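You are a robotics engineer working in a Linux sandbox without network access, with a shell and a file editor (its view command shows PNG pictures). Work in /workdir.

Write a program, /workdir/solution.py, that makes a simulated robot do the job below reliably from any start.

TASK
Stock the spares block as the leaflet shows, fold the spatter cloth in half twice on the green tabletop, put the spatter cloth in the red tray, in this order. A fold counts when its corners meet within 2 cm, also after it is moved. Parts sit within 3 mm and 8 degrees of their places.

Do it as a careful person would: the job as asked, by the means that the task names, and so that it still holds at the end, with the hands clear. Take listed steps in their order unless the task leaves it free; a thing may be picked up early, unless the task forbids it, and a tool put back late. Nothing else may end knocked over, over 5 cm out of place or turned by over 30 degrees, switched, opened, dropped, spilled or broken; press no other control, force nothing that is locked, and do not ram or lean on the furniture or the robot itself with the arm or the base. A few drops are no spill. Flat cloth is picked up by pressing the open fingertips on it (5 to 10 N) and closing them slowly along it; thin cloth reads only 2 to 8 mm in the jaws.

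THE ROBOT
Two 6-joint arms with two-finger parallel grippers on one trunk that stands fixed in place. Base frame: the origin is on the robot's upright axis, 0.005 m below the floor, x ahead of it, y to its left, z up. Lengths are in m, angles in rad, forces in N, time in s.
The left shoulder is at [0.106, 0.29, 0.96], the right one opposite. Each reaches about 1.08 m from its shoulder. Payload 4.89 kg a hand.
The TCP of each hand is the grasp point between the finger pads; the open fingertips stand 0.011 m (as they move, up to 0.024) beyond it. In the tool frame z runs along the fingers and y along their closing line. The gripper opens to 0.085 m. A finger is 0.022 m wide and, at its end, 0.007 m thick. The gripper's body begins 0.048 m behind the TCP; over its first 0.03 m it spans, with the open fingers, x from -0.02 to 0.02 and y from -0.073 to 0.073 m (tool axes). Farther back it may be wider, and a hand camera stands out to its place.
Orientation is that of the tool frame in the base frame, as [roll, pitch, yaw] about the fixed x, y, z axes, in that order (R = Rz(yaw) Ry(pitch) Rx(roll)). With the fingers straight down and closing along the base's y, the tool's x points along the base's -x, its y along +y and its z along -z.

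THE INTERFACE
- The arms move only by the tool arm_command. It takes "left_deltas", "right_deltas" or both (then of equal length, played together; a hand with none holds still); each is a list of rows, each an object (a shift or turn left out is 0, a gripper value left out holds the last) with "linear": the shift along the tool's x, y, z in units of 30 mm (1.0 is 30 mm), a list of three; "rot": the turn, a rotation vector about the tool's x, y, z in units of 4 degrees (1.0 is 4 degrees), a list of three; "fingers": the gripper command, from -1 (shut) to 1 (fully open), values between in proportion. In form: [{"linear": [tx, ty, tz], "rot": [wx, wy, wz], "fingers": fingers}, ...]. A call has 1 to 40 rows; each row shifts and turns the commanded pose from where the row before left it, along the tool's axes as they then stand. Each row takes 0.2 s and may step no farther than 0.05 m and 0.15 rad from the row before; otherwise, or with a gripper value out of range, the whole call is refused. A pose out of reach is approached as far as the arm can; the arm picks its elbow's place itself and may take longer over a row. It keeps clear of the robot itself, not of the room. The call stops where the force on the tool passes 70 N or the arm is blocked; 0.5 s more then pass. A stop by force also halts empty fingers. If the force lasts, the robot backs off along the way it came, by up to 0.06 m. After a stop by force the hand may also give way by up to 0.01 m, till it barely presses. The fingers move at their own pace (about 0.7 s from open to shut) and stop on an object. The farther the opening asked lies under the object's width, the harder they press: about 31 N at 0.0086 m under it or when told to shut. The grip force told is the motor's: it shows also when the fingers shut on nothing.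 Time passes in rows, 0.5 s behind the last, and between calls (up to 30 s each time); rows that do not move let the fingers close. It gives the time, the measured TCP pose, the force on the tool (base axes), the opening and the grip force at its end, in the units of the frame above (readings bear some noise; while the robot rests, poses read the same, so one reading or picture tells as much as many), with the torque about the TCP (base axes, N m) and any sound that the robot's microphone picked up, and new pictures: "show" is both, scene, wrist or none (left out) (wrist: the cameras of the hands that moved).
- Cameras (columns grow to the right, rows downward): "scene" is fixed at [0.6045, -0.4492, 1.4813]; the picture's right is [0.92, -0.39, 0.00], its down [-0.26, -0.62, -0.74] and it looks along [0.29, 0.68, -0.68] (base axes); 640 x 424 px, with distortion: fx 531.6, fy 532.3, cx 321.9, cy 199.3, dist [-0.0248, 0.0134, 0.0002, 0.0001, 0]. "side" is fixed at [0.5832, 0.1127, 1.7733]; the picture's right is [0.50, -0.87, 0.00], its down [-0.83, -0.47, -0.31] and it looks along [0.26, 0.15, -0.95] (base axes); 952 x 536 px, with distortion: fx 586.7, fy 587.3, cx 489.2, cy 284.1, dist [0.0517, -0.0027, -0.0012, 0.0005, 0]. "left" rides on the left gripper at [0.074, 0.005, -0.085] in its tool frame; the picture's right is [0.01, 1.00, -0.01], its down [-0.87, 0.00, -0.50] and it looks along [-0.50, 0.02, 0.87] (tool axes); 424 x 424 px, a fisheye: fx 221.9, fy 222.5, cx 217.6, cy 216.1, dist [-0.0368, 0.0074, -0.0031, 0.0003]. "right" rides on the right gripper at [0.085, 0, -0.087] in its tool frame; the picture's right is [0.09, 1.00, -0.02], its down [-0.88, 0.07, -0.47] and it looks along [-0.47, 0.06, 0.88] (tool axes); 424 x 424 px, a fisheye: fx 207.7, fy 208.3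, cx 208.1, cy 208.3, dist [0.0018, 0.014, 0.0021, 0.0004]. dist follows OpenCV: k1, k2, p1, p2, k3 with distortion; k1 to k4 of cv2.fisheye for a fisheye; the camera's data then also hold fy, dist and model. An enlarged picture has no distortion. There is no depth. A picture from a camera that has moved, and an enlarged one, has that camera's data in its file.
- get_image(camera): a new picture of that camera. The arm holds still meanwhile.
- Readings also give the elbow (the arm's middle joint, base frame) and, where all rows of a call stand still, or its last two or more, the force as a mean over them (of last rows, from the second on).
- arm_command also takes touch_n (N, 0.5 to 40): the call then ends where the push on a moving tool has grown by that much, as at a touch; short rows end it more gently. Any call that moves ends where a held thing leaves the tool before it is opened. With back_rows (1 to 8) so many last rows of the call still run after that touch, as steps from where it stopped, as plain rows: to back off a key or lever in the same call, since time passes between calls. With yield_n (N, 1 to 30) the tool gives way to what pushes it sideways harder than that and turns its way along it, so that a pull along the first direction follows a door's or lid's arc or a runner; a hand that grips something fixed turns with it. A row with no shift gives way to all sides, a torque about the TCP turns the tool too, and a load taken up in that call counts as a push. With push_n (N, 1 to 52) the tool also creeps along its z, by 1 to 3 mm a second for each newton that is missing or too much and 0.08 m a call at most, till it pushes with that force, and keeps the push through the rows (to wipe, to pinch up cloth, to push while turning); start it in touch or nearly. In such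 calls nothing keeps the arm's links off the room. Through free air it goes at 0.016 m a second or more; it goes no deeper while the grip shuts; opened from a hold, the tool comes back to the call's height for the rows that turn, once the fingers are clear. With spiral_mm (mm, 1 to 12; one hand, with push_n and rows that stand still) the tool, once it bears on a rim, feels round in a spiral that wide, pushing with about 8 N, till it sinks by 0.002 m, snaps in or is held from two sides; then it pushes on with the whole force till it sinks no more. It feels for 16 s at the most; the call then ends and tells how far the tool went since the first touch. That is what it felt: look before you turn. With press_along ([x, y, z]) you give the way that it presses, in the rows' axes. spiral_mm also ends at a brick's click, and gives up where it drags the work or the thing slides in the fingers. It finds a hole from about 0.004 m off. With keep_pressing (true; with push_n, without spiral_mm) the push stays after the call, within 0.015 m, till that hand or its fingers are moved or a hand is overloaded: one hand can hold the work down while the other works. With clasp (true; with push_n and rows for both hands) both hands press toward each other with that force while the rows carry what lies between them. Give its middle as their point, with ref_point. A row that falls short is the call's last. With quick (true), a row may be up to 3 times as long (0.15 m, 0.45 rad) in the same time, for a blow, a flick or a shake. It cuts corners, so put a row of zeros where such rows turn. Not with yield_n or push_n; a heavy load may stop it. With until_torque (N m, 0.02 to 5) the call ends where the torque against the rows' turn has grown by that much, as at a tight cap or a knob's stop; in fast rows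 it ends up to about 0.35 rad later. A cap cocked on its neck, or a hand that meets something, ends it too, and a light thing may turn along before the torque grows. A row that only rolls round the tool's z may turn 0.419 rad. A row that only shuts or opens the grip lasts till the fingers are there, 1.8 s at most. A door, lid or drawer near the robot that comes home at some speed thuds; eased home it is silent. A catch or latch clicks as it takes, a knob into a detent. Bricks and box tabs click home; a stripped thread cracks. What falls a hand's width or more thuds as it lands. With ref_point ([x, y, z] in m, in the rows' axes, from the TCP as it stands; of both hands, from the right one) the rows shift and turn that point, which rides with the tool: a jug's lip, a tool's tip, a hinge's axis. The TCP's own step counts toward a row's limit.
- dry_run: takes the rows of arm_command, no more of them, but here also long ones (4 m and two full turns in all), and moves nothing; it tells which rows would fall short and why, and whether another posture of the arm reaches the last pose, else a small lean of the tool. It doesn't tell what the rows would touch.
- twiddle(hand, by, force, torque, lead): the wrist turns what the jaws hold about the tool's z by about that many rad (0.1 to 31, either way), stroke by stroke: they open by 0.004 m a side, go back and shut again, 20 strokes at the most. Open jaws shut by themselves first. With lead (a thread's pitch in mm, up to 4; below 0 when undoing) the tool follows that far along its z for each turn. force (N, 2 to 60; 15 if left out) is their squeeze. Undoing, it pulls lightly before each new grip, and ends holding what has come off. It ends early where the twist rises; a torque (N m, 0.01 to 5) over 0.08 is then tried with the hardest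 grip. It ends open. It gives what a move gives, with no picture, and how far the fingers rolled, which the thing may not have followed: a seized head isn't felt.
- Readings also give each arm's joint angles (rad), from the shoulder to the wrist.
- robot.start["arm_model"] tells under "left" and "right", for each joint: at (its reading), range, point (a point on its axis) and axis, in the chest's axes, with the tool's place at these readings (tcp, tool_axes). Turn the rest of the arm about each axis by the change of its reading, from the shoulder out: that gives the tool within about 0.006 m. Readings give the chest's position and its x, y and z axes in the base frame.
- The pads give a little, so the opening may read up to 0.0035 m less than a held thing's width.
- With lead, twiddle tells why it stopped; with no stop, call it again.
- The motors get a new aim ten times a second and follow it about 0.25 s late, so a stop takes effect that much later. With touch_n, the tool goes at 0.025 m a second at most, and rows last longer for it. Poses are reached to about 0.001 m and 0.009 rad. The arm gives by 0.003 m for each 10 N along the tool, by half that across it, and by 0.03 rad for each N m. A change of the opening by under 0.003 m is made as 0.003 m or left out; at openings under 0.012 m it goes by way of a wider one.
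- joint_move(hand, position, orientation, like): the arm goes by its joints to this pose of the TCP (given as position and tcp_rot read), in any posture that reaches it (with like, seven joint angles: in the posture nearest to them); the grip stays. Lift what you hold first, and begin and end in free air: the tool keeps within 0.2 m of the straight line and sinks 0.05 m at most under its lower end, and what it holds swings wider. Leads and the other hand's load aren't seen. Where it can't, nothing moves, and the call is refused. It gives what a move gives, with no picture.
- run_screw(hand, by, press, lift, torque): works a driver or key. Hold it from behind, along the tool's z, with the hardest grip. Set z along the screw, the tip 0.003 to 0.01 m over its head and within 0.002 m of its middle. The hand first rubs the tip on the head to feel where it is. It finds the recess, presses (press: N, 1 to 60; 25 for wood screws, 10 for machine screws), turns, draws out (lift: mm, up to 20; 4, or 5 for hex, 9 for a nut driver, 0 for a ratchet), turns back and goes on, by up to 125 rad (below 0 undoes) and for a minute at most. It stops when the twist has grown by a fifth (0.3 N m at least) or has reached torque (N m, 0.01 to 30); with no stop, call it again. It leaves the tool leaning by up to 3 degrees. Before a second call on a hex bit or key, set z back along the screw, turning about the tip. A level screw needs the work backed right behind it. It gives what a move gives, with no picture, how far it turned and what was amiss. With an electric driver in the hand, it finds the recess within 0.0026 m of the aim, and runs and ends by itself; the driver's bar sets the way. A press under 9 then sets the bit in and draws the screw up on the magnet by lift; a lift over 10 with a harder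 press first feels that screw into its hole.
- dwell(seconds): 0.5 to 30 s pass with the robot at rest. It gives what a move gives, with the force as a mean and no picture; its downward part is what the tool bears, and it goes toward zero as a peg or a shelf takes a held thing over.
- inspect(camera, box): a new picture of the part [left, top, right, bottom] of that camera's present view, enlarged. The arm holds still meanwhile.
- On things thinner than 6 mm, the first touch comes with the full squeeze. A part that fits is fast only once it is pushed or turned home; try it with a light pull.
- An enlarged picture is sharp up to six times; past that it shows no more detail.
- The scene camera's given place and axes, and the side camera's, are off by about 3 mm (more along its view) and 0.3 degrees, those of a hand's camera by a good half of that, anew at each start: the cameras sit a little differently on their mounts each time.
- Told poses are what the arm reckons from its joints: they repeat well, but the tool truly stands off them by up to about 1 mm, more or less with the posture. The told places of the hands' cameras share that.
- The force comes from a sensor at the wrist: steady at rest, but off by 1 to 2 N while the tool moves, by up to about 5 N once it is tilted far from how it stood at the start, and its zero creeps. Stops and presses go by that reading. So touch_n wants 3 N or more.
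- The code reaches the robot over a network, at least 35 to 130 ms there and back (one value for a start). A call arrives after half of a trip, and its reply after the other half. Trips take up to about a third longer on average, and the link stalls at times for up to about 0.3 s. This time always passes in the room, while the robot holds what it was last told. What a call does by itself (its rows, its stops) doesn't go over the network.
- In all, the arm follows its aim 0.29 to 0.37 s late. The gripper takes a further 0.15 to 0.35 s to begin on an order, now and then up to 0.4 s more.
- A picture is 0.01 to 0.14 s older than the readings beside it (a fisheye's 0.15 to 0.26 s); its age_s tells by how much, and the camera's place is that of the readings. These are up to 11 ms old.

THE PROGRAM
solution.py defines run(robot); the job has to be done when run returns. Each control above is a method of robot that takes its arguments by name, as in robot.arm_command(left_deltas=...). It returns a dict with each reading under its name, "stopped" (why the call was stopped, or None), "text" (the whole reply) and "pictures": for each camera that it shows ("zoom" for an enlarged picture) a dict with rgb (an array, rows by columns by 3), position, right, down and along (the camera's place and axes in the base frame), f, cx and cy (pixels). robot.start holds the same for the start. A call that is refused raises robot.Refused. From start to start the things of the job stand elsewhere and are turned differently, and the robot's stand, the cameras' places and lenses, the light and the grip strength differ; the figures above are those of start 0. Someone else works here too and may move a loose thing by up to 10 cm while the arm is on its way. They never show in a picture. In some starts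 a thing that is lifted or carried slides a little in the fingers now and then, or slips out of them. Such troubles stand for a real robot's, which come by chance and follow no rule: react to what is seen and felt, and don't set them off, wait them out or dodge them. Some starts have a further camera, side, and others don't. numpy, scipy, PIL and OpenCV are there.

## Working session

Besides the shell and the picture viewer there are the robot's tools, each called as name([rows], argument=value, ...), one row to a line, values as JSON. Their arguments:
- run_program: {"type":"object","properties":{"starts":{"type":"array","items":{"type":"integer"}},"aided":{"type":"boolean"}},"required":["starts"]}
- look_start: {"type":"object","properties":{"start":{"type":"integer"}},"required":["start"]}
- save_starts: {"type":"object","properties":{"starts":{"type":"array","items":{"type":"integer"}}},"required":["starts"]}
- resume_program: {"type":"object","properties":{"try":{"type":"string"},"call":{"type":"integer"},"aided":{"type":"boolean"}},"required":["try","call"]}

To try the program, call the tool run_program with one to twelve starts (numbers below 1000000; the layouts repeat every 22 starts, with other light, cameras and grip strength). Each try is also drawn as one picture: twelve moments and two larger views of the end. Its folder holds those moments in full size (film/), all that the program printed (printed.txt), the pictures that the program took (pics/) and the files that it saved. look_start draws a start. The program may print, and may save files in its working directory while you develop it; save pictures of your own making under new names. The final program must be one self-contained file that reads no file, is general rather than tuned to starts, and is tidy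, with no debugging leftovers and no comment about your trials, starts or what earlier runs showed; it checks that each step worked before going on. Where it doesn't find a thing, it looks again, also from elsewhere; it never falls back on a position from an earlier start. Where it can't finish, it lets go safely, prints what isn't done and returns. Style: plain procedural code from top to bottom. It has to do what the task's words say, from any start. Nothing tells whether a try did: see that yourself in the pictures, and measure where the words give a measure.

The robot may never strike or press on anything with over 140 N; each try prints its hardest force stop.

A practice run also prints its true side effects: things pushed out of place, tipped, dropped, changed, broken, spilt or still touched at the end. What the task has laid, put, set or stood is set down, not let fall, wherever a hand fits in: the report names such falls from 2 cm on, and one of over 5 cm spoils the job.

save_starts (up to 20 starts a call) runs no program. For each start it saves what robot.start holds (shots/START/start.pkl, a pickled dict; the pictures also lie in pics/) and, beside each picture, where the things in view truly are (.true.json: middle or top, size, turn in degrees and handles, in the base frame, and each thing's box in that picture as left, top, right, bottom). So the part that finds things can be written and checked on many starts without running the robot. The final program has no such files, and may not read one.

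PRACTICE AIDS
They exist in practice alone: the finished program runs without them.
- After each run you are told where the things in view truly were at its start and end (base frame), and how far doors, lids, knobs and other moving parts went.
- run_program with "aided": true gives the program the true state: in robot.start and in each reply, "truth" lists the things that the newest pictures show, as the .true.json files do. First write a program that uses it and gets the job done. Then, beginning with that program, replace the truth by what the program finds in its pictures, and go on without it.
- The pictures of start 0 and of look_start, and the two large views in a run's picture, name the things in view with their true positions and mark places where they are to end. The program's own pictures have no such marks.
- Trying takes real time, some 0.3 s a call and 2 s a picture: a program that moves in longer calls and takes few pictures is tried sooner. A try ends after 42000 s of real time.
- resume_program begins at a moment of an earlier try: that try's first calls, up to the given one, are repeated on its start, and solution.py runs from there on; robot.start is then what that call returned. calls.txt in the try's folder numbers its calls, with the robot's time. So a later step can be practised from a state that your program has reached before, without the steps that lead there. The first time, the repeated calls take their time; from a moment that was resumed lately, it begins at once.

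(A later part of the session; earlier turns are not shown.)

```bash
cd /workdir && cat src/d_see.py
```

```text
# ---------------------------------------------------------------- reading pictures

# The tones of a green tabletop, until they are measured for a camera.
USUAL_GREEN = np.array([-0.15, -0.15, 4.7])


def grid(centre, reach, pitch):
    """The points of a level square, rows along x and columns along y."""
    steps = np.arange(-round(reach / pitch), round(reach / pitch) + 1) * pitch
    return np.asarray(centre) + np.dstack([*np.meshgrid(steps, steps, indexing="ij"), np.zeros((len(steps),) * 2)])


def sample(picture, image, points):
    """The values of an image that belongs to a picture, at a two-dimensional array of points."""
    pixels = np.clip(project(picture, points), -5, 5000).astype(np.float32)
    return cv2.remap(image, pixels[..., 0], pixels[..., 1], cv2.INTER_LINEAR)


def cover(mask, picture, points, value):
    """Paint what a convex thing covers in a picture."""
    points = points[(points - picture["position"]) @ picture["along"] > 0.01]
    if len(points) > 2:
        cv2.fillConvexPoly(mask, cv2.convexHull(np.int32(np.clip(project(picture, points), -3e4, 3e4))), value)


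def unhidden(picture):
    """One where a picture is not covered by fingers, else zero."""
    mask = np.ones(picture["rgb"].shape[:2], np.float32)
    for (p, R), width in picture["hands"].values():
        for low, high in list(zip(*hand_boxes(width)))[:7]:
            corners = np.array(np.meshgrid(*zip(low - 0.002, high + 0.002))).reshape(3, -1).T
            for side in (1, -1):
                cover(mask, picture, p + corners * [1, side, 1] @ R.T, 0)
    return mask


def tones(rgb, blur=0.8):
    """Red against green, blue against green and lightness, as logarithms."""
    r, g, b = np.moveaxis(np.log(cv2.GaussianBlur(np.float32(rgb), (0, 0), blur) + 6), -1, 0)
    return np.dstack([r - g, b - g, (r + g + b) / 3])


def top_view(picture, points, blur=0.8):
    """Red, blue and lightness against the green tabletop at the points of a grid, and where they are seen."""
    against = tones(sample(picture, picture["rgb"], points), blur) - S["green"].get(picture["camera"], USUAL_GREEN)
    seen = ndimage.binary_erosion(sample(picture, unhidden(picture), points) > 0.99, iterations=2, border_value=1)
    return (*np.moveaxis(against, -1, 0), seen)


def ramp(value, low, high):
    return np.float32(np.clip((value - low) / (high - low), 0, 1))


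def patches(mask, opening=1):
    """The connected parts of a mask without its thin bits, largest first."""
    labels, count = ndimage.label(ndimage.binary_opening(mask, iterations=opening))
    sizes = np.bincount(labels.ravel(), minlength=count + 1)[1:]
    return [labels == index + 1 for index in np.argsort(-sizes)[:6]]


def rectangle(points):
    """The corners of the least rectangle round level points."""
    corners = cv2.boxPoints(cv2.minAreaRect(np.float32(points[:, :2] * 1000))) / 1000
    return np.column_stack([corners, np.full(4, points[0, 2])])


def depth_in(outline, point):
    """How far a point lies inside a level polygon; negative outside."""
    return cv2.pointPolygonTest(np.float32(outline[:, :2]), (float(point[0]), float(point[1])), True)


def edge_map(picture, blur):
    """The structure tensor of the colour gradient, scaled so that any clear edge has a strength near one."""
    image = cv2.GaussianBlur(tones(picture["rgb"], 0.3) * np.float32([1, 1, 0.35]), (0, 0), blur)
    gx, gy = (cv2.Sobel(image, cv2.CV_32F, *order) / 8 for order in ((1, 0), (0, 1)))
    tensor = np.dstack([(gx * gx).sum(2), (gx * gy).sum(2), (gy * gy).sum(2)])
    strength = np.sqrt(tensor[..., 0] + tensor[..., 2])
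    ceiling = cv2.dilate(strength, np.ones((2 * math.ceil(1.5 * blur) + 1,) * 2)) + 3 * np.median(strength) + 0.01 / blur
    return tensor * (unhidden(picture) / ceiling ** 2)[..., None]


def edge_support(picture, edges, points, tangents):
    """For contour points (candidates by points), how well the picture has an edge along each."""
    xx, xy, yy = np.moveaxis(sample(picture, edges, points), -1, 0)
    tx, ty = np.moveaxis(project(picture, points + 0.0005 * tangents) - project(picture, points), -1, 0)
    length = tx * tx + ty * ty + 1e-9
    crosswise = np.abs(xx * ty * ty - 2 * xy * tx * ty + yy * tx * tx) / length
    return np.sqrt(crosswise) - 0.5 * np.sqrt(np.abs(xx + yy - crosswise))


def fit_contour(picture, contour, pivot, spread, share):
    """Shift (x, y), turn and scale a contour about a pivot onto a picture's edges: that change and its support.

    The support drops where less than the given share of the contour is in view.
    """
    points, tangents, weights = contour
    shown = weights * sample(picture, unhidden(picture), points[None])[0]
    weights = shown / max(shown.sum(), share * weights.sum())
    pixel = 0.001 / np.linalg.norm(np.diff(project(picture, [pivot, pivot + 0.001 * picture["right"]]), axis=0))
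    draws = np.random.default_rng(0).standard_normal((14, 260, 4))
    best, shape, maps = np.zeros(4), np.diag(np.square(spread)), picture.setdefault("edge maps", {})
    for draw in draws:
        changes = best + np.vstack([draw, np.zeros(4)]) @ np.linalg.cholesky(shape + 1e-14 * np.eye(4)).T
        blur = float(np.clip(round(math.sqrt(shape[0, 0] + shape[1, 1]) / pixel / 2.5), 1, 5))
        if blur not in maps:
            maps[blur] = edge_map(picture, blur)
        turns = Rotation.from_rotvec(np.outer(changes[:, 2], UP)).as_matrix().transpose(0, 2, 1)
        moved = pivot + (points - pivot) @ turns * (1 + changes[:, 3, None, None])
        moved[..., :2] += changes[:, None, :2]
        support = edge_support(picture, maps[blur], moved, tangents @ turns) @ weights
        elite = changes[np.argsort(-support)[:12]]
        best, shape = elite[0], 0.7 * np.cov(elite.T) + 0.1 * shape
    return best, support.max()


def circle(centre, axis, radius, count=20):
    """Points of a circle, their tangents and their outward directions."""
    a = unit(cross(axis, UP if abs(axis[2]) < 0.9 else heading(0)))
    angles = np.arange(count) * 2 * math.pi / count
    outward = np.outer(np.cos(angles), a) + np.outer(np.sin(angles), cross(axis, a))
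    return centre + radius * S["scale"] * outward, np.cross(axis, outward), outward


def line(a, b, count):
    return np.linspace(a, b, 2 * count + 1)[1::2], np.tile(unit(b - a), (count, 1))


def joined(pieces):
    """One contour (points, tangents, weights) from pieces (points, tangents, weight)."""
    return (np.vstack([piece[0] for piece in pieces]), np.vstack([piece[1] for piece in pieces]),
            np.concatenate([np.full(len(piece[0]), float(piece[2])) for piece in pieces]))


def hexagon_pieces(part, toward):
    """The edges that show of a contact tip's hexagon."""
    (low, radius), (high, _) = TIP["outline"][2:4]
    low, high = along_part(part, low), along_part(part, high)
    corners = circle(np.zeros(3), part["axis"], radius, 6)[0]
    shown = (corners + np.roll(corners, 1, 0)) @ toward > 0
    pieces = [(*line(low + corner, high + corner, 7), 1) for corner in corners[shown | np.roll(shown, -1)]]
    for end, facing in ((low, -toward @ part["axis"]), (high, toward @ part["axis"])):
        pieces += [(*line(end + corners[k - 1], end + corners[k], 3), 1) for k in range(6) if shown[k] or facing > 0.3]
    return pieces


def part_contour(part, eye):
    """The edges of a part that show from a viewpoint: its flanks, shoulders and ends."""
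    outline, axis = part["kind"]["outline"], part["axis"]
    toward = unit(eye - along_part(part, outline[-1, 0] / 2))
    side, facing = unit(cross(axis, toward)) * S["scale"], toward @ axis
    closed = np.vstack([(0, 0), outline, (outline[-1, 0], 0)])
    steps, pieces = list(zip(closed, closed[1:])), []
    if part["kind"] is TIP:
        steps, pieces = steps[:0 if standing(part) else 2] + steps[5:], hexagon_pieces(part, toward)
    for (h0, r0), (h1, r1) in steps:
        a, b = along_part(part, h0), along_part(part, h1)
        if h1 - h0 > 0.001:
            count = round((h1 - h0) * math.sqrt(1 - facing ** 2) / 0.002)
            pieces += [(*line(a + sign * r0 * side, b + sign * r1 * side, count), 1) for sign in (1, -1)]
        else:
            points, tangents, outward = circle(a, axis, max(r0, r1))
            shown = (outward @ toward > 0.1 * math.sqrt(1 - facing ** 2)) | (np.sign(r0 - r1) * facing > 0.4)
            pieces.append((points[shown], tangents[shown], 150 * max(r0, r1)))
    if part["kind"] is NOZZLE and facing > 0.5:
        pieces.append((*circle(along_part(part, outline[-1, 0]), axis, NOZZLE_MOUTH)[:2], 2))
    return joined(pieces)


def block_contour():
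    """The edges of the block: its top face, the empty holes and the bare pegs, or the nozzles on them."""
    corners = block_outline()
    pieces = [(*line(a, b, round(np.linalg.norm(b - a) / 0.006)), 1) for a, b in zip(corners, np.roll(corners, 1, 0))]
    for index, (hole, peg) in enumerate(zip(seats(TIP), seats(NOZZLE, PEG_TOP))):
        if (TIP["name"], index) not in S["seated"]:
            pieces.append((*circle(hole, UP, HOLE_RADIUS, 14)[:2], 2.5))
        if (NOZZLE["name"], index) not in S["seated"]:
            pieces.append((*circle(peg, UP, PEG_RADIUS, 10)[:2], 1))
    return joined(pieces)


def block_outline(height=BLOCK_HEIGHT):
    return on_block(np.array([-1, 1, 1, -1]) * BLOCK_LENGTH / 2, np.array([-1, -1, 1, 1]) * BLOCK_WIDTH / 2, height)


# ---------------------------------------------------------------- finding the block and the parts

def refit_block(picture, spread, pivot=None):
    """The block's place and scale that suit a picture best, near the present ones, and their support."""
    middle = on_block(0.0, 0.0, 0.0)
    pivot = middle if pivot is None else at_height(pivot, middle[2])
    change, support = fit_contour(picture, block_contour(), pivot, spread, 0.25)
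    middle = pivot + turn(UP, change[2]) @ (middle - pivot)
    return (*(middle[:2] + change[:2]), S["block"][2] + change[2]), S["scale"] * (1 + change[3]), support


def best_matches(image, shapes, band):
    """For each pixel, how well the best of the shapes covers bright pixels with dark ones round it, and which."""
    scores = []
    for shape in shapes:
        rim = ndimage.binary_dilation(shape, iterations=band) & ~ndimage.binary_dilation(shape)
        scores.append(cv2.filter2D(image, -1, np.float32(shape / shape.sum() - rim / rim.sum())))
    return np.max(scores, 0), np.argmax(scores, 0)


def find_block(picture, centre):
    """Search a wide picture for the grey block; gives up to three places (x, y, yaw), each good for either way round."""
    points = grid(at_height(centre, S["top"] + BLOCK_HEIGHT), 0.45, 0.003)
    red, blue, light, seen = top_view(picture, points)
    grey = ramp(np.minimum(red, blue + 0.04), 0.03, 0.1) * ramp(red - blue, 0.3, 0.2) * ramp(light, 0.3, 0.1)
    grey *= seen & (points @ S["inward"] > S["front"] + 0.004)
    offsets, angles = grid(np.zeros(3), 0.11, 0.003), np.arange(36) * math.pi / 36
    score, which = best_matches(grey, [(abs(offsets @ heading(angle)) < BLOCK_LENGTH * S["scale"] / 2)
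                                       & (abs(offsets @ heading(angle + math.pi / 2)) < BLOCK_WIDTH * S["scale"] / 2)
                                       for angle in angles], 5)
    return [(*points[at][:2], angles[which[at]]) for at in peaks(score, 20, 0.3)[:3]]


def peaks(score, apart, least):
    found = np.argwhere((score == ndimage.maximum_filter(score, 2 * apart + 1)) & (score > least))
    return sorted(map(tuple, found), key=lambda at: -score[at])


def refit_part(picture, part, spread=0.002):
    """A part as it suits a picture best near its present place, with its support; a leaning one has to suit it better."""
    pivot = along_part(part, part["kind"]["waist"])
    twist = 0.3 * (part["kind"] is TIP) if standing(part) else 0.1
    change, support = fit_contour(picture, part_contour(part, picture["position"]), pivot, (spread, spread, twist, 0), 0.85)
    swing = turn(UP, change[2])
    return dict(part, foot=pivot + [*change[:2], 0] + swing @ (part["foot"] - pivot), axis=swing @ part["axis"],
                support=support - 0.06 * propped(part), eye=picture["position"])


def refit_propped(picture, part):
    """The best fit of a part as leaning on something, in the ways that look like it from where it was seen."""
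    kind, length, fits = part["kind"], part["kind"]["outline"][-1, 0], []
    anchor = length if standing(part) else length / 2
    point = along_part(part, anchor)
    ray = part["eye"] - point
    if standing(part):
        axes = [-lean(way, angle) for way in level_directions(12) for angle in (0.5, 0.75, 1.0)]
    else:
        axes = [turn(cross(part["axis"], ray), angle) @ part["axis"] for angle in np.arange(32) * math.pi / 16]
    for axis in axes:
        height = S["scale"] * (max(anchor * axis[2], (anchor - length) * axis[2]) + kind["rest"] * math.hypot(*axis[:2]))
        if 0.15 < abs(axis[2]) < (0.93 if kind is NOZZLE and axis[2] > 0 else 0.72):
            foot = point + ray * (S["top"] + height - point[2]) / ray[2] - anchor * S["scale"] * axis
            fits.append(refit_part(picture, {"kind": kind, "foot": foot, "axis": axis}, 0.003))
    return best_supported(fits)


def best_supported(parts):
    return max(parts, key=lambda part: part["support"])


def standing_candidates(picture, centre, reach, level):
    """Upright nozzles, by the coppery or glaring ring round their dark mouths."""
    height = NOZZLE["outline"][-1, 0] * S["scale"]
    points = grid(at_height(centre, level + height), reach, 0.0008)
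    red, blue, light, seen = top_view(picture, points, 0.6)

    def round_about(image, radius):
        return np.array([np.roll(image, np.rint(-radius * S["scale"] / 0.0008 * way[:2]).astype(int), (0, 1))
                         for way in level_directions(12)])

    step = np.sort(round_about(light, NOZZLE_MOUTH + 0.0008) - round_about(light, NOZZLE_MOUTH - 0.0016), 0)[1]
    metal = np.maximum(red - blue - 0.15, light - 0.3)
    score = step * seen * (np.sort(round_about(metal, NOZZLE_MOUTH + 0.0008), 0)[4] > 0)
    return [{"kind": NOZZLE, "foot": points[at] - height * UP, "axis": UP} for at in peaks(score, 8, 0.1)[:10]]


def lying_candidates(picture, centre, reach, level, kind):
    """Lying parts of a kind, by their outlines in the colours of copper and brass."""
    points = grid(at_height(centre, level + kind["rest"] * S["scale"]), reach, 0.001)
    red, blue, light, seen = top_view(picture, points)
    rgb = sample(picture, picture["rgb"], points)
    rgb = rgb[tuple(ndimage.distance_transform_edt(~seen, return_distances=False, return_indices=True))]
    unlike = np.linalg.norm((tones(rgb) - tones(cv2.medianBlur(rgb, 61))) * [1, 1, 0.5], axis=2)
    glare = np.maximum(ramp(light, 0.4, 0.6), ramp(np.float32(rgb[..., 0]), 200, 235))
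    metal = ramp(unlike, 0.12, 0.3) * np.maximum(ramp(red - blue, 0.2, 0.4), glare) * seen
    offsets, ways = grid(np.zeros(3), 0.038, 0.001) / S["scale"], level_directions(32)
    shapes = [abs(offsets @ cross(UP, way)) < np.interp(offsets @ way + kind["waist"], *kind["outline"].T, 0, 0)
              for way in ways]
    score, which = best_matches(np.float32(metal), shapes, 5)
    return [lying_part(kind, points[at], sign * ways[which[at]], level, shift * (kind["outline"][-1, 0] - 2 * kind["waist"]))
            for at in peaks(score, 8, 0.45 if kind is TIP else 0.55)[:8] for sign, shift in ((1, 0), (-1, -1))]


def part_shade(picture, part):
    """The pixels that a part covers."""
    mask = np.zeros(picture["rgb"].shape[:2], np.uint8)
    cover(mask, picture, np.vstack([circle(along_part(part, h), part["axis"], r)[0] for h, r in part["kind"]["outline"]]), 1)
    return mask > 0


def parts_at_level(picture, centre, reach, level):
    """The loose parts that stand or lie at a level round a point, each with the support that its edges have."""
    taken = np.zeros(picture["rgb"].shape[:2], np.uint8)
    for a, b in zip(S["tray"], np.roll(S["tray"], 1, 0)):
        cover(taken, picture, np.array([at_height(end + 0.004 * way, S["top"] + height) for end in (a, b)
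                                        for way in level_directions(6) for height in (0, TRAY_RIM)]), 1)
    for part in S["seated"].values():
        taken |= part_shade(picture, part)
    candidates = (standing_candidates(picture, centre, reach, level)
                  + [part for kind in KINDS for part in lying_candidates(picture, centre, reach, level, kind)])

    def is_free(part):
        shade = part_shade(picture, part)
        return shade.any() and taken[shade].mean() < 0.45

    parts = []
    for part in sorted((refit_part(picture, part) for part in candidates if is_free(part)), key=lambda p: -p["support"]):
        by_a_prop = any(abs(depth_in(outline, along_part(part, 0.024))) < 0.04 for outline in (block_outline(), S["tray"]))
        if S["setbacks"] and part["support"] < GOOD_SUPPORT and by_a_prop and is_free(part):
            part = best_supported([part, refit_propped(picture, part)])
        if part["support"] > LEAST_SUPPORT and is_free(part):
            taken |= part_shade(picture, part)
            parts.append(part)
    return parts


def find_parts(picture, centre, reach):
    """The loose parts round a point, on the table and on the block."""
    outline = block_outline()
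    parts = [part for part in parts_at_level(picture, centre, reach, S["top"])
             if depth_in(outline, part["foot"]) < 0 or propped(part)]
    if depth_in(outline, centre) > -reach / 2:
        parts += [part for part in parts_at_level(picture, outline.mean(0), 0.11, outline[0, 2])
                  if depth_in(outline, along_part(part, 0.022)) > 0]
    return parts


def update_block(picture, spread, least=LEAST_SUPPORT, pivot=None):
    """Take the block's place from a picture if it shows the block near the present one."""
    block, scale, support = refit_block(picture, spread, pivot)
    if support > least:
        S["block"], S["scale"] = block, scale
        S["seated"] = {(name, index): seated_part(part["kind"], index) for (name, index), part in S["seated"].items()}
    return support > least


def search_block(picture, places, resize):
    """Take the best of some rough places of the block if the picture bears it out.

    The holes and pegs tell which way round an empty block stands; a stocked one is taken not to have turned about.
    """
    before, spread, fits = S["block"], (0.004, 0.004, 0.04, resize), []
    for x, y, yaw in places:
        for way in (yaw, yaw + math.pi):
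            if not S["seated"] or math.cos(way - before[2]) > 0:
                S["block"] = (x, y, way)
                fits.append(refit_block(picture, spread))
    S["block"] = max(fits, key=lambda fit: fit[2], default=(before,))[0]
    if fits and update_block(picture, spread, 0.33):
        return True
    S["block"] = before
    return False


def check_seat(picture, kind, index, least=0.33):
    """Note whether a picture shows a part upright and home on its seat."""
    part = seated_part(kind, index)
    seen = refit_part(picture, part, 0.0012)
    S["seated"].pop((kind["name"], index), None)
    if seen["support"] > least and np.linalg.norm(seen["foot"] - part["foot"]) < 0.004:
        S["seated"][kind["name"], index] = part
    return (kind["name"], index) in S["seated"]


def check_seats(picture):
    """Check all seats from afar; a part known to sit stays so where the fingers cover it."""
    for kind in KINDS:
        for index in range(4):
            contour = part_contour(seated_part(kind, index), picture["position"])[0]
            if (kind["name"], index) not in S["seated"]:
                check_seat(picture, kind, index, 0.43)
            elif sample(picture, unhidden(picture), contour[None]).mean() > 0.85:
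                check_seat(picture, kind, index)


# ---------------------------------------------------------------- finding the tray, the table and the cloth

def find_tray(picture, centre, reach):
    """The area that shows of the red tray and its corners, or no area and None."""
    mask = True
    for height in (TRAY_RIM, 0):
        points = grid(at_height(centre, S["top"] + height), reach, 0.003)
        red, blue, light, seen = top_view(picture, points)
        mask = mask & seen & (red > 0.72) & (red + blue > 0.4) & (light > -1.6)
    for patch in patches(mask, 2):
        corners = rectangle(points[patch])
        sides, area = np.linalg.norm(corners[1:3] - corners[:2], axis=1), patch.sum() * 0.003 ** 2
        if sides.max() < 0.3 and area > 0.008:
            return area, corners
    return 0.0, None


def measure_green(picture, centre):
    """Note the tones of the tabletop round a point as this camera gives them, unless they are known."""
    if picture["camera"] not in S["green"]:
        *tone, seen = top_view(picture, grid(at_height(centre, S["top"]), 0.26, 0.004))
        tone = np.dstack(tone)[seen]
        tone = tone[tone[:, 2] > np.percentile(tone[:, 2], 60) - 0.6]
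        cast = tone[:, :2].max(1)
        S["green"][picture["camera"]] = USUAL_GREEN + np.median(tone[cast <= np.percentile(cast, 30)], 0)


def find_table(picture):
    """Note the green tabletop's front edge and how far it goes to either side."""
    points = grid(at_height(S["tray"].mean(0), S["top"]), 0.8, 0.004)
    red, blue, light, seen = top_view(picture, points, 1.0)
    for green in patches(seen & (abs(red) < 0.085) & (abs(blue) < 0.13) & (light > -0.55), 2)[:1]:
        rim = points[green & ~ndimage.binary_erosion(green) & ndimage.binary_erosion(seen, iterations=3)]
        depths = rim @ np.array([heading(bearing(S["tray"].mean(0)) + a) for a in np.arange(-1, 1, 0.005)]).T
        on_edge = depths < depths.min(0, initial=9) + 0.008
        edge = rim[on_edge[:, on_edge.sum(0).argmax()]]
        if len(edge) > 50:
            along = cv2.fitLine(np.float32(edge[:, :2] * 1000), cv2.DIST_HUBER, 0, 0.01, 0.001)[:2, 0]
            inward = cross(at_height(along, 0), UP)
            S["inward"] = inward * np.sign(inward @ edge[0])
            S["leftward"] = cross(UP, S["inward"])
            S["front"] = np.median(edge @ S["inward"])
            right, left = np.percentile(rim @ S["leftward"], (1, 97))
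            S["ends"] = (min(right, S.get("ends", [right])[0]), left)
            return True
    return False


def edge_error(picture, outline):
    """How far behind its known place a picture shows the table's front edge beside the cloth."""
    side = outline.mean(0) @ S["leftward"]
    points, tangents = line(on_table(0, side - 0.24), on_table(0, side + 0.24), 120)
    bare = [depth_in(outline, point) < -0.02 for point in points]
    shifts = np.arange(-0.012, 0.012, 0.0003)
    points = points + shifts[:, None, None] * S["inward"]
    support = edge_support(picture, edge_map(picture, 1.0), points, tangents) @ bare / max(sum(bare), 40)
    return shifts[support.argmax()] if depth_behind_edge(picture["position"]) > 0 and support.max() > 0.3 else 0.0


def cloth_points(picture, centre, reach, pitch=0.002):
    """The points of the table's level round a place that the cloth covers in a picture, or None."""
    points = grid(at_height(centre, S["top"] + 0.003), reach, pitch)
    measure_green(picture, centre)
    red, blue, light, seen = top_view(picture, points)
    mask = seen & (red - blue > 0.42) & (red > 0.17) & (red + blue < 0.5) & (light > -1.3)
    mask &= (points @ S["leftward"] < S["ends"][1] - 0.03) & (depth_behind_edge(points) > -0.08)
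    margin = round(0.009 / pitch)
    for patch in patches(mask, margin)[:1]:
        if patch.sum() * pitch ** 2 > 0.002:
            return points[ndimage.binary_dilation(patch, iterations=margin, mask=mask)]
    return None


def cloth_shape(points, ahead):
    """The rectangle round the cloth, taken along its side nearest to a direction, and the cloth's corners in it."""
    box = rectangle(points)
    sides = box - np.roll(box, 1, 0)
    ahead = max(map(unit, sides), key=lambda side: side @ ahead)
    left = cross(UP, ahead)
    length, width, outline = abs(sides @ ahead).max(), abs(sides @ left).max(), hull(points)
    return {"centre": at_height(box.mean(0), S["top"]), "ahead": ahead, "length": length, "width": width,
            "fill": cv2.contourArea(np.float32(outline[:, :2])) / (length * width), "outline": outline, "points": points}


def cloth_corner(points, u, v):
    """Where the two sides of the cloth meet that face in two directions."""
    close = points[np.linalg.norm(points - points[np.argmax(points @ (u + v))], axis=1) < 0.012]
    return at_height(u * (close @ u).max() + v * (close @ v).max(), S["top"])


def edge_between(left, right):
    """The middle of the cloth's edge between two corners, the direction from it away from the robot, and its length."""
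    return (left + right) / 2, cross(unit(left - right), UP), np.linalg.norm(left - right)


def near_edge(shape):
    return edge_between(*(cloth_corner(shape["points"], sign * cross(UP, shape["ahead"]), -shape["ahead"]) for sign in (1, -1)))


def clutter(picture, centre):
    """The points round a place on the table that things other than the cloth cover."""
    points = grid(at_height(centre, S["top"]), 0.36, 0.004)
    red, blue, _, seen = top_view(picture, points)
    other = seen & ((blue > 0.15) | (red > 0.7)) & (depth_behind_edge(points) > 0.01)
    return np.vstack([points[ndimage.binary_opening(other, iterations=2)], obstacles(on_block(0.0, 0.0, 0.0))[:, :3]])


def hull(points):
    return points[cv2.convexHull(np.float32(points[:, :2]), returnPoints=False)[:, 0]]
```

```bash
cd /workdir && cut -c1-260 runs/078_start189/log.txt | head -60; grep -n "sound" runs/078_start189/texts.txt | head
```

```text
PROP gas nozzle block 1.01 [0.7817, 0.5409, 0.7499] True
PROP gas nozzle block 0.98 [0.7911, 0.4446, 0.7501] True
PROP contact tip block 0.61 [0.6895, 0.3546, 0.7754] True
[('g', [0.775, 0.529, 0.771], 33), ('g', [0.777, 0.449, 0.772], 33)]
52 112 survey (left,0) -> left top 0.7444 sc 1.038 blk (0.7324,0.4387,4.5730) front 0.583@0.1 ends (-0.3277,0.5655) seated 0 loose (gS[613, 213, 744]s0.63,gS[646, 393, 744]s0.62,cL[692, 355, 751]s0.55,cL[633, 281, 751]s0.54,cL[708,
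54 116 look_at_part (left,gS[759, 504, 768]s0.43) -> False 
54 116 seat_part (left,gS[759, 504, 768]s0.43,0) -> False 
59 121 survey (left,0) -> left top 0.7444 sc 1.038 blk (0.7285,0.4382,4.5723) front 0.578@0.0 ends (-0.3277,0.5630) seated 0 loose (gS[613, 213, 744]s0.63,gS[646, 393, 744]s0.61,cL[692, 354, 751]s0.55,cL[633, 281, 751]s0.54,cL[708,
  STOP 120 ['move_together', 'move', 'go', 'g'] stopped in row 5 (left hand): the held thing left the tool; the commanded pose is now the measured one
120 256 go (left,(([0.582, 0.2137, 0.9295],A),([0.7425, 0.3637, 0.9295],A),([0.7425, 0.3637, 0.8633], -> False 
120 256 hover_over_seat (left,gas,([-0.0043, 0.0002, 0.0514],[0.2404, -0.0022, -0.9707]),3) -> None 
120 256 seat_part (left,gL[631, 229, 754]s0.63,3) -> False 
129 260 survey (left,0) -> left top 0.7444 sc 1.038 blk (0.7284,0.4383,4.5731) front 0.578@-0.0 ends (-0.3280,0.5640) seated 3 loose (cL[692, 355, 751]s0.55,cL[708, 322, 751]s0.53,cL[633, 282, 751]s0.53,cL[806, 291, 751]s0.49) TRUE 
138 275 survey (left,1) -> left top 0.7444 sc 1.038 blk (0.7286,0.4375,4.5725) front 0.577@-0.6 ends (-0.3455,0.5714) seated 3 loose (cL[692, 354, 751]s0.60,cL[634, 281, 751]s0.58,cL[709, 322, 751]s0.56,cL[806, 291, 751]s0.48) TRUE 
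147 290 survey (left,2) -> left top 0.7444 sc 1.038 blk (0.7284,0.4383,4.5731) front 0.574@-1.0 ends (-0.3455,0.5796) seated 3 loose (cL[634, 282, 751]s0.56,cL[692, 355, 751]s0.56,cL[708, 322, 751]s0.52,cL[806, 291, 751]s0.46) TRUE 
156 303 survey (left,3) -> left top 0.7444 sc 1.038 blk (0.7282,0.4380,4.5739) front 0.576@-0.4 ends (-0.3455,0.5719) seated 3 loose (cL[692, 355, 751]s0.55,cL[633, 281, 751]s0.53,cL[708, 322, 751]s0.53,cL[806, 291, 751]s0.48) TRUE 
165 315 survey (left,4) -> left top 0.7444 sc 1.038 blk (0.7283,0.4378,4.5735) front 0.575@-0.6 ends (-0.3455,0.5731) seated 3 loose (cL[692, 354, 751]s0.61,cL[633, 281, 751]s0.58,cL[708, 322, 751]s0.57,cL[806, 291, 751]s0.48) TRUE 
```

```bash
cd /workdir && ./fin && awk 'length > 130' solution.py | wc -l && grep -n " $" solution.py | wc -l && python -m pyflakes solution.py 2>&1 | head; cat sum; cat last; cat show
```

```text
 1825 11090 88555 solution.py
0
0
python3.13: No module named pyflakes
#!/bin/bash
# sum NNN : short logs of a batch + top views of the cloth in tmp/m.png
cd /workdir; for d in runs/$1_*; do echo == $d; grep -v "peek\|survey (.*seated [08]\|seen_edge\| go (\|hover_over" $d/log.txt | sed 's/TRUE \[\[.*\]\] top/top/; s/see_cloth (\w*) -> //; s/ open [0-9.]*//' | cut -c1-${W:-140}; cat $d/printed.txt; done; cd tmp; SK=${SK:-2} R=0.16 python r4.py ../runs/$1_*; date
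#!/bin/bash
ls -d /workdir/runs/* | tail -${1:-1} | head -1
#!/bin/bash
# show [k] [cols] [scale] : log + montage of the pictures of the k-th last run
d=$(/workdir/last $1); cut -c1-${W:-220} $d/log.txt; python /workdir/tmp/mont.py /workdir/tmp/m.png ${2:-3} ${3:-0.7} $(ls $d/pics/*.png | grep -v "${X:-scene.png}" | tail -${N:-12})
```

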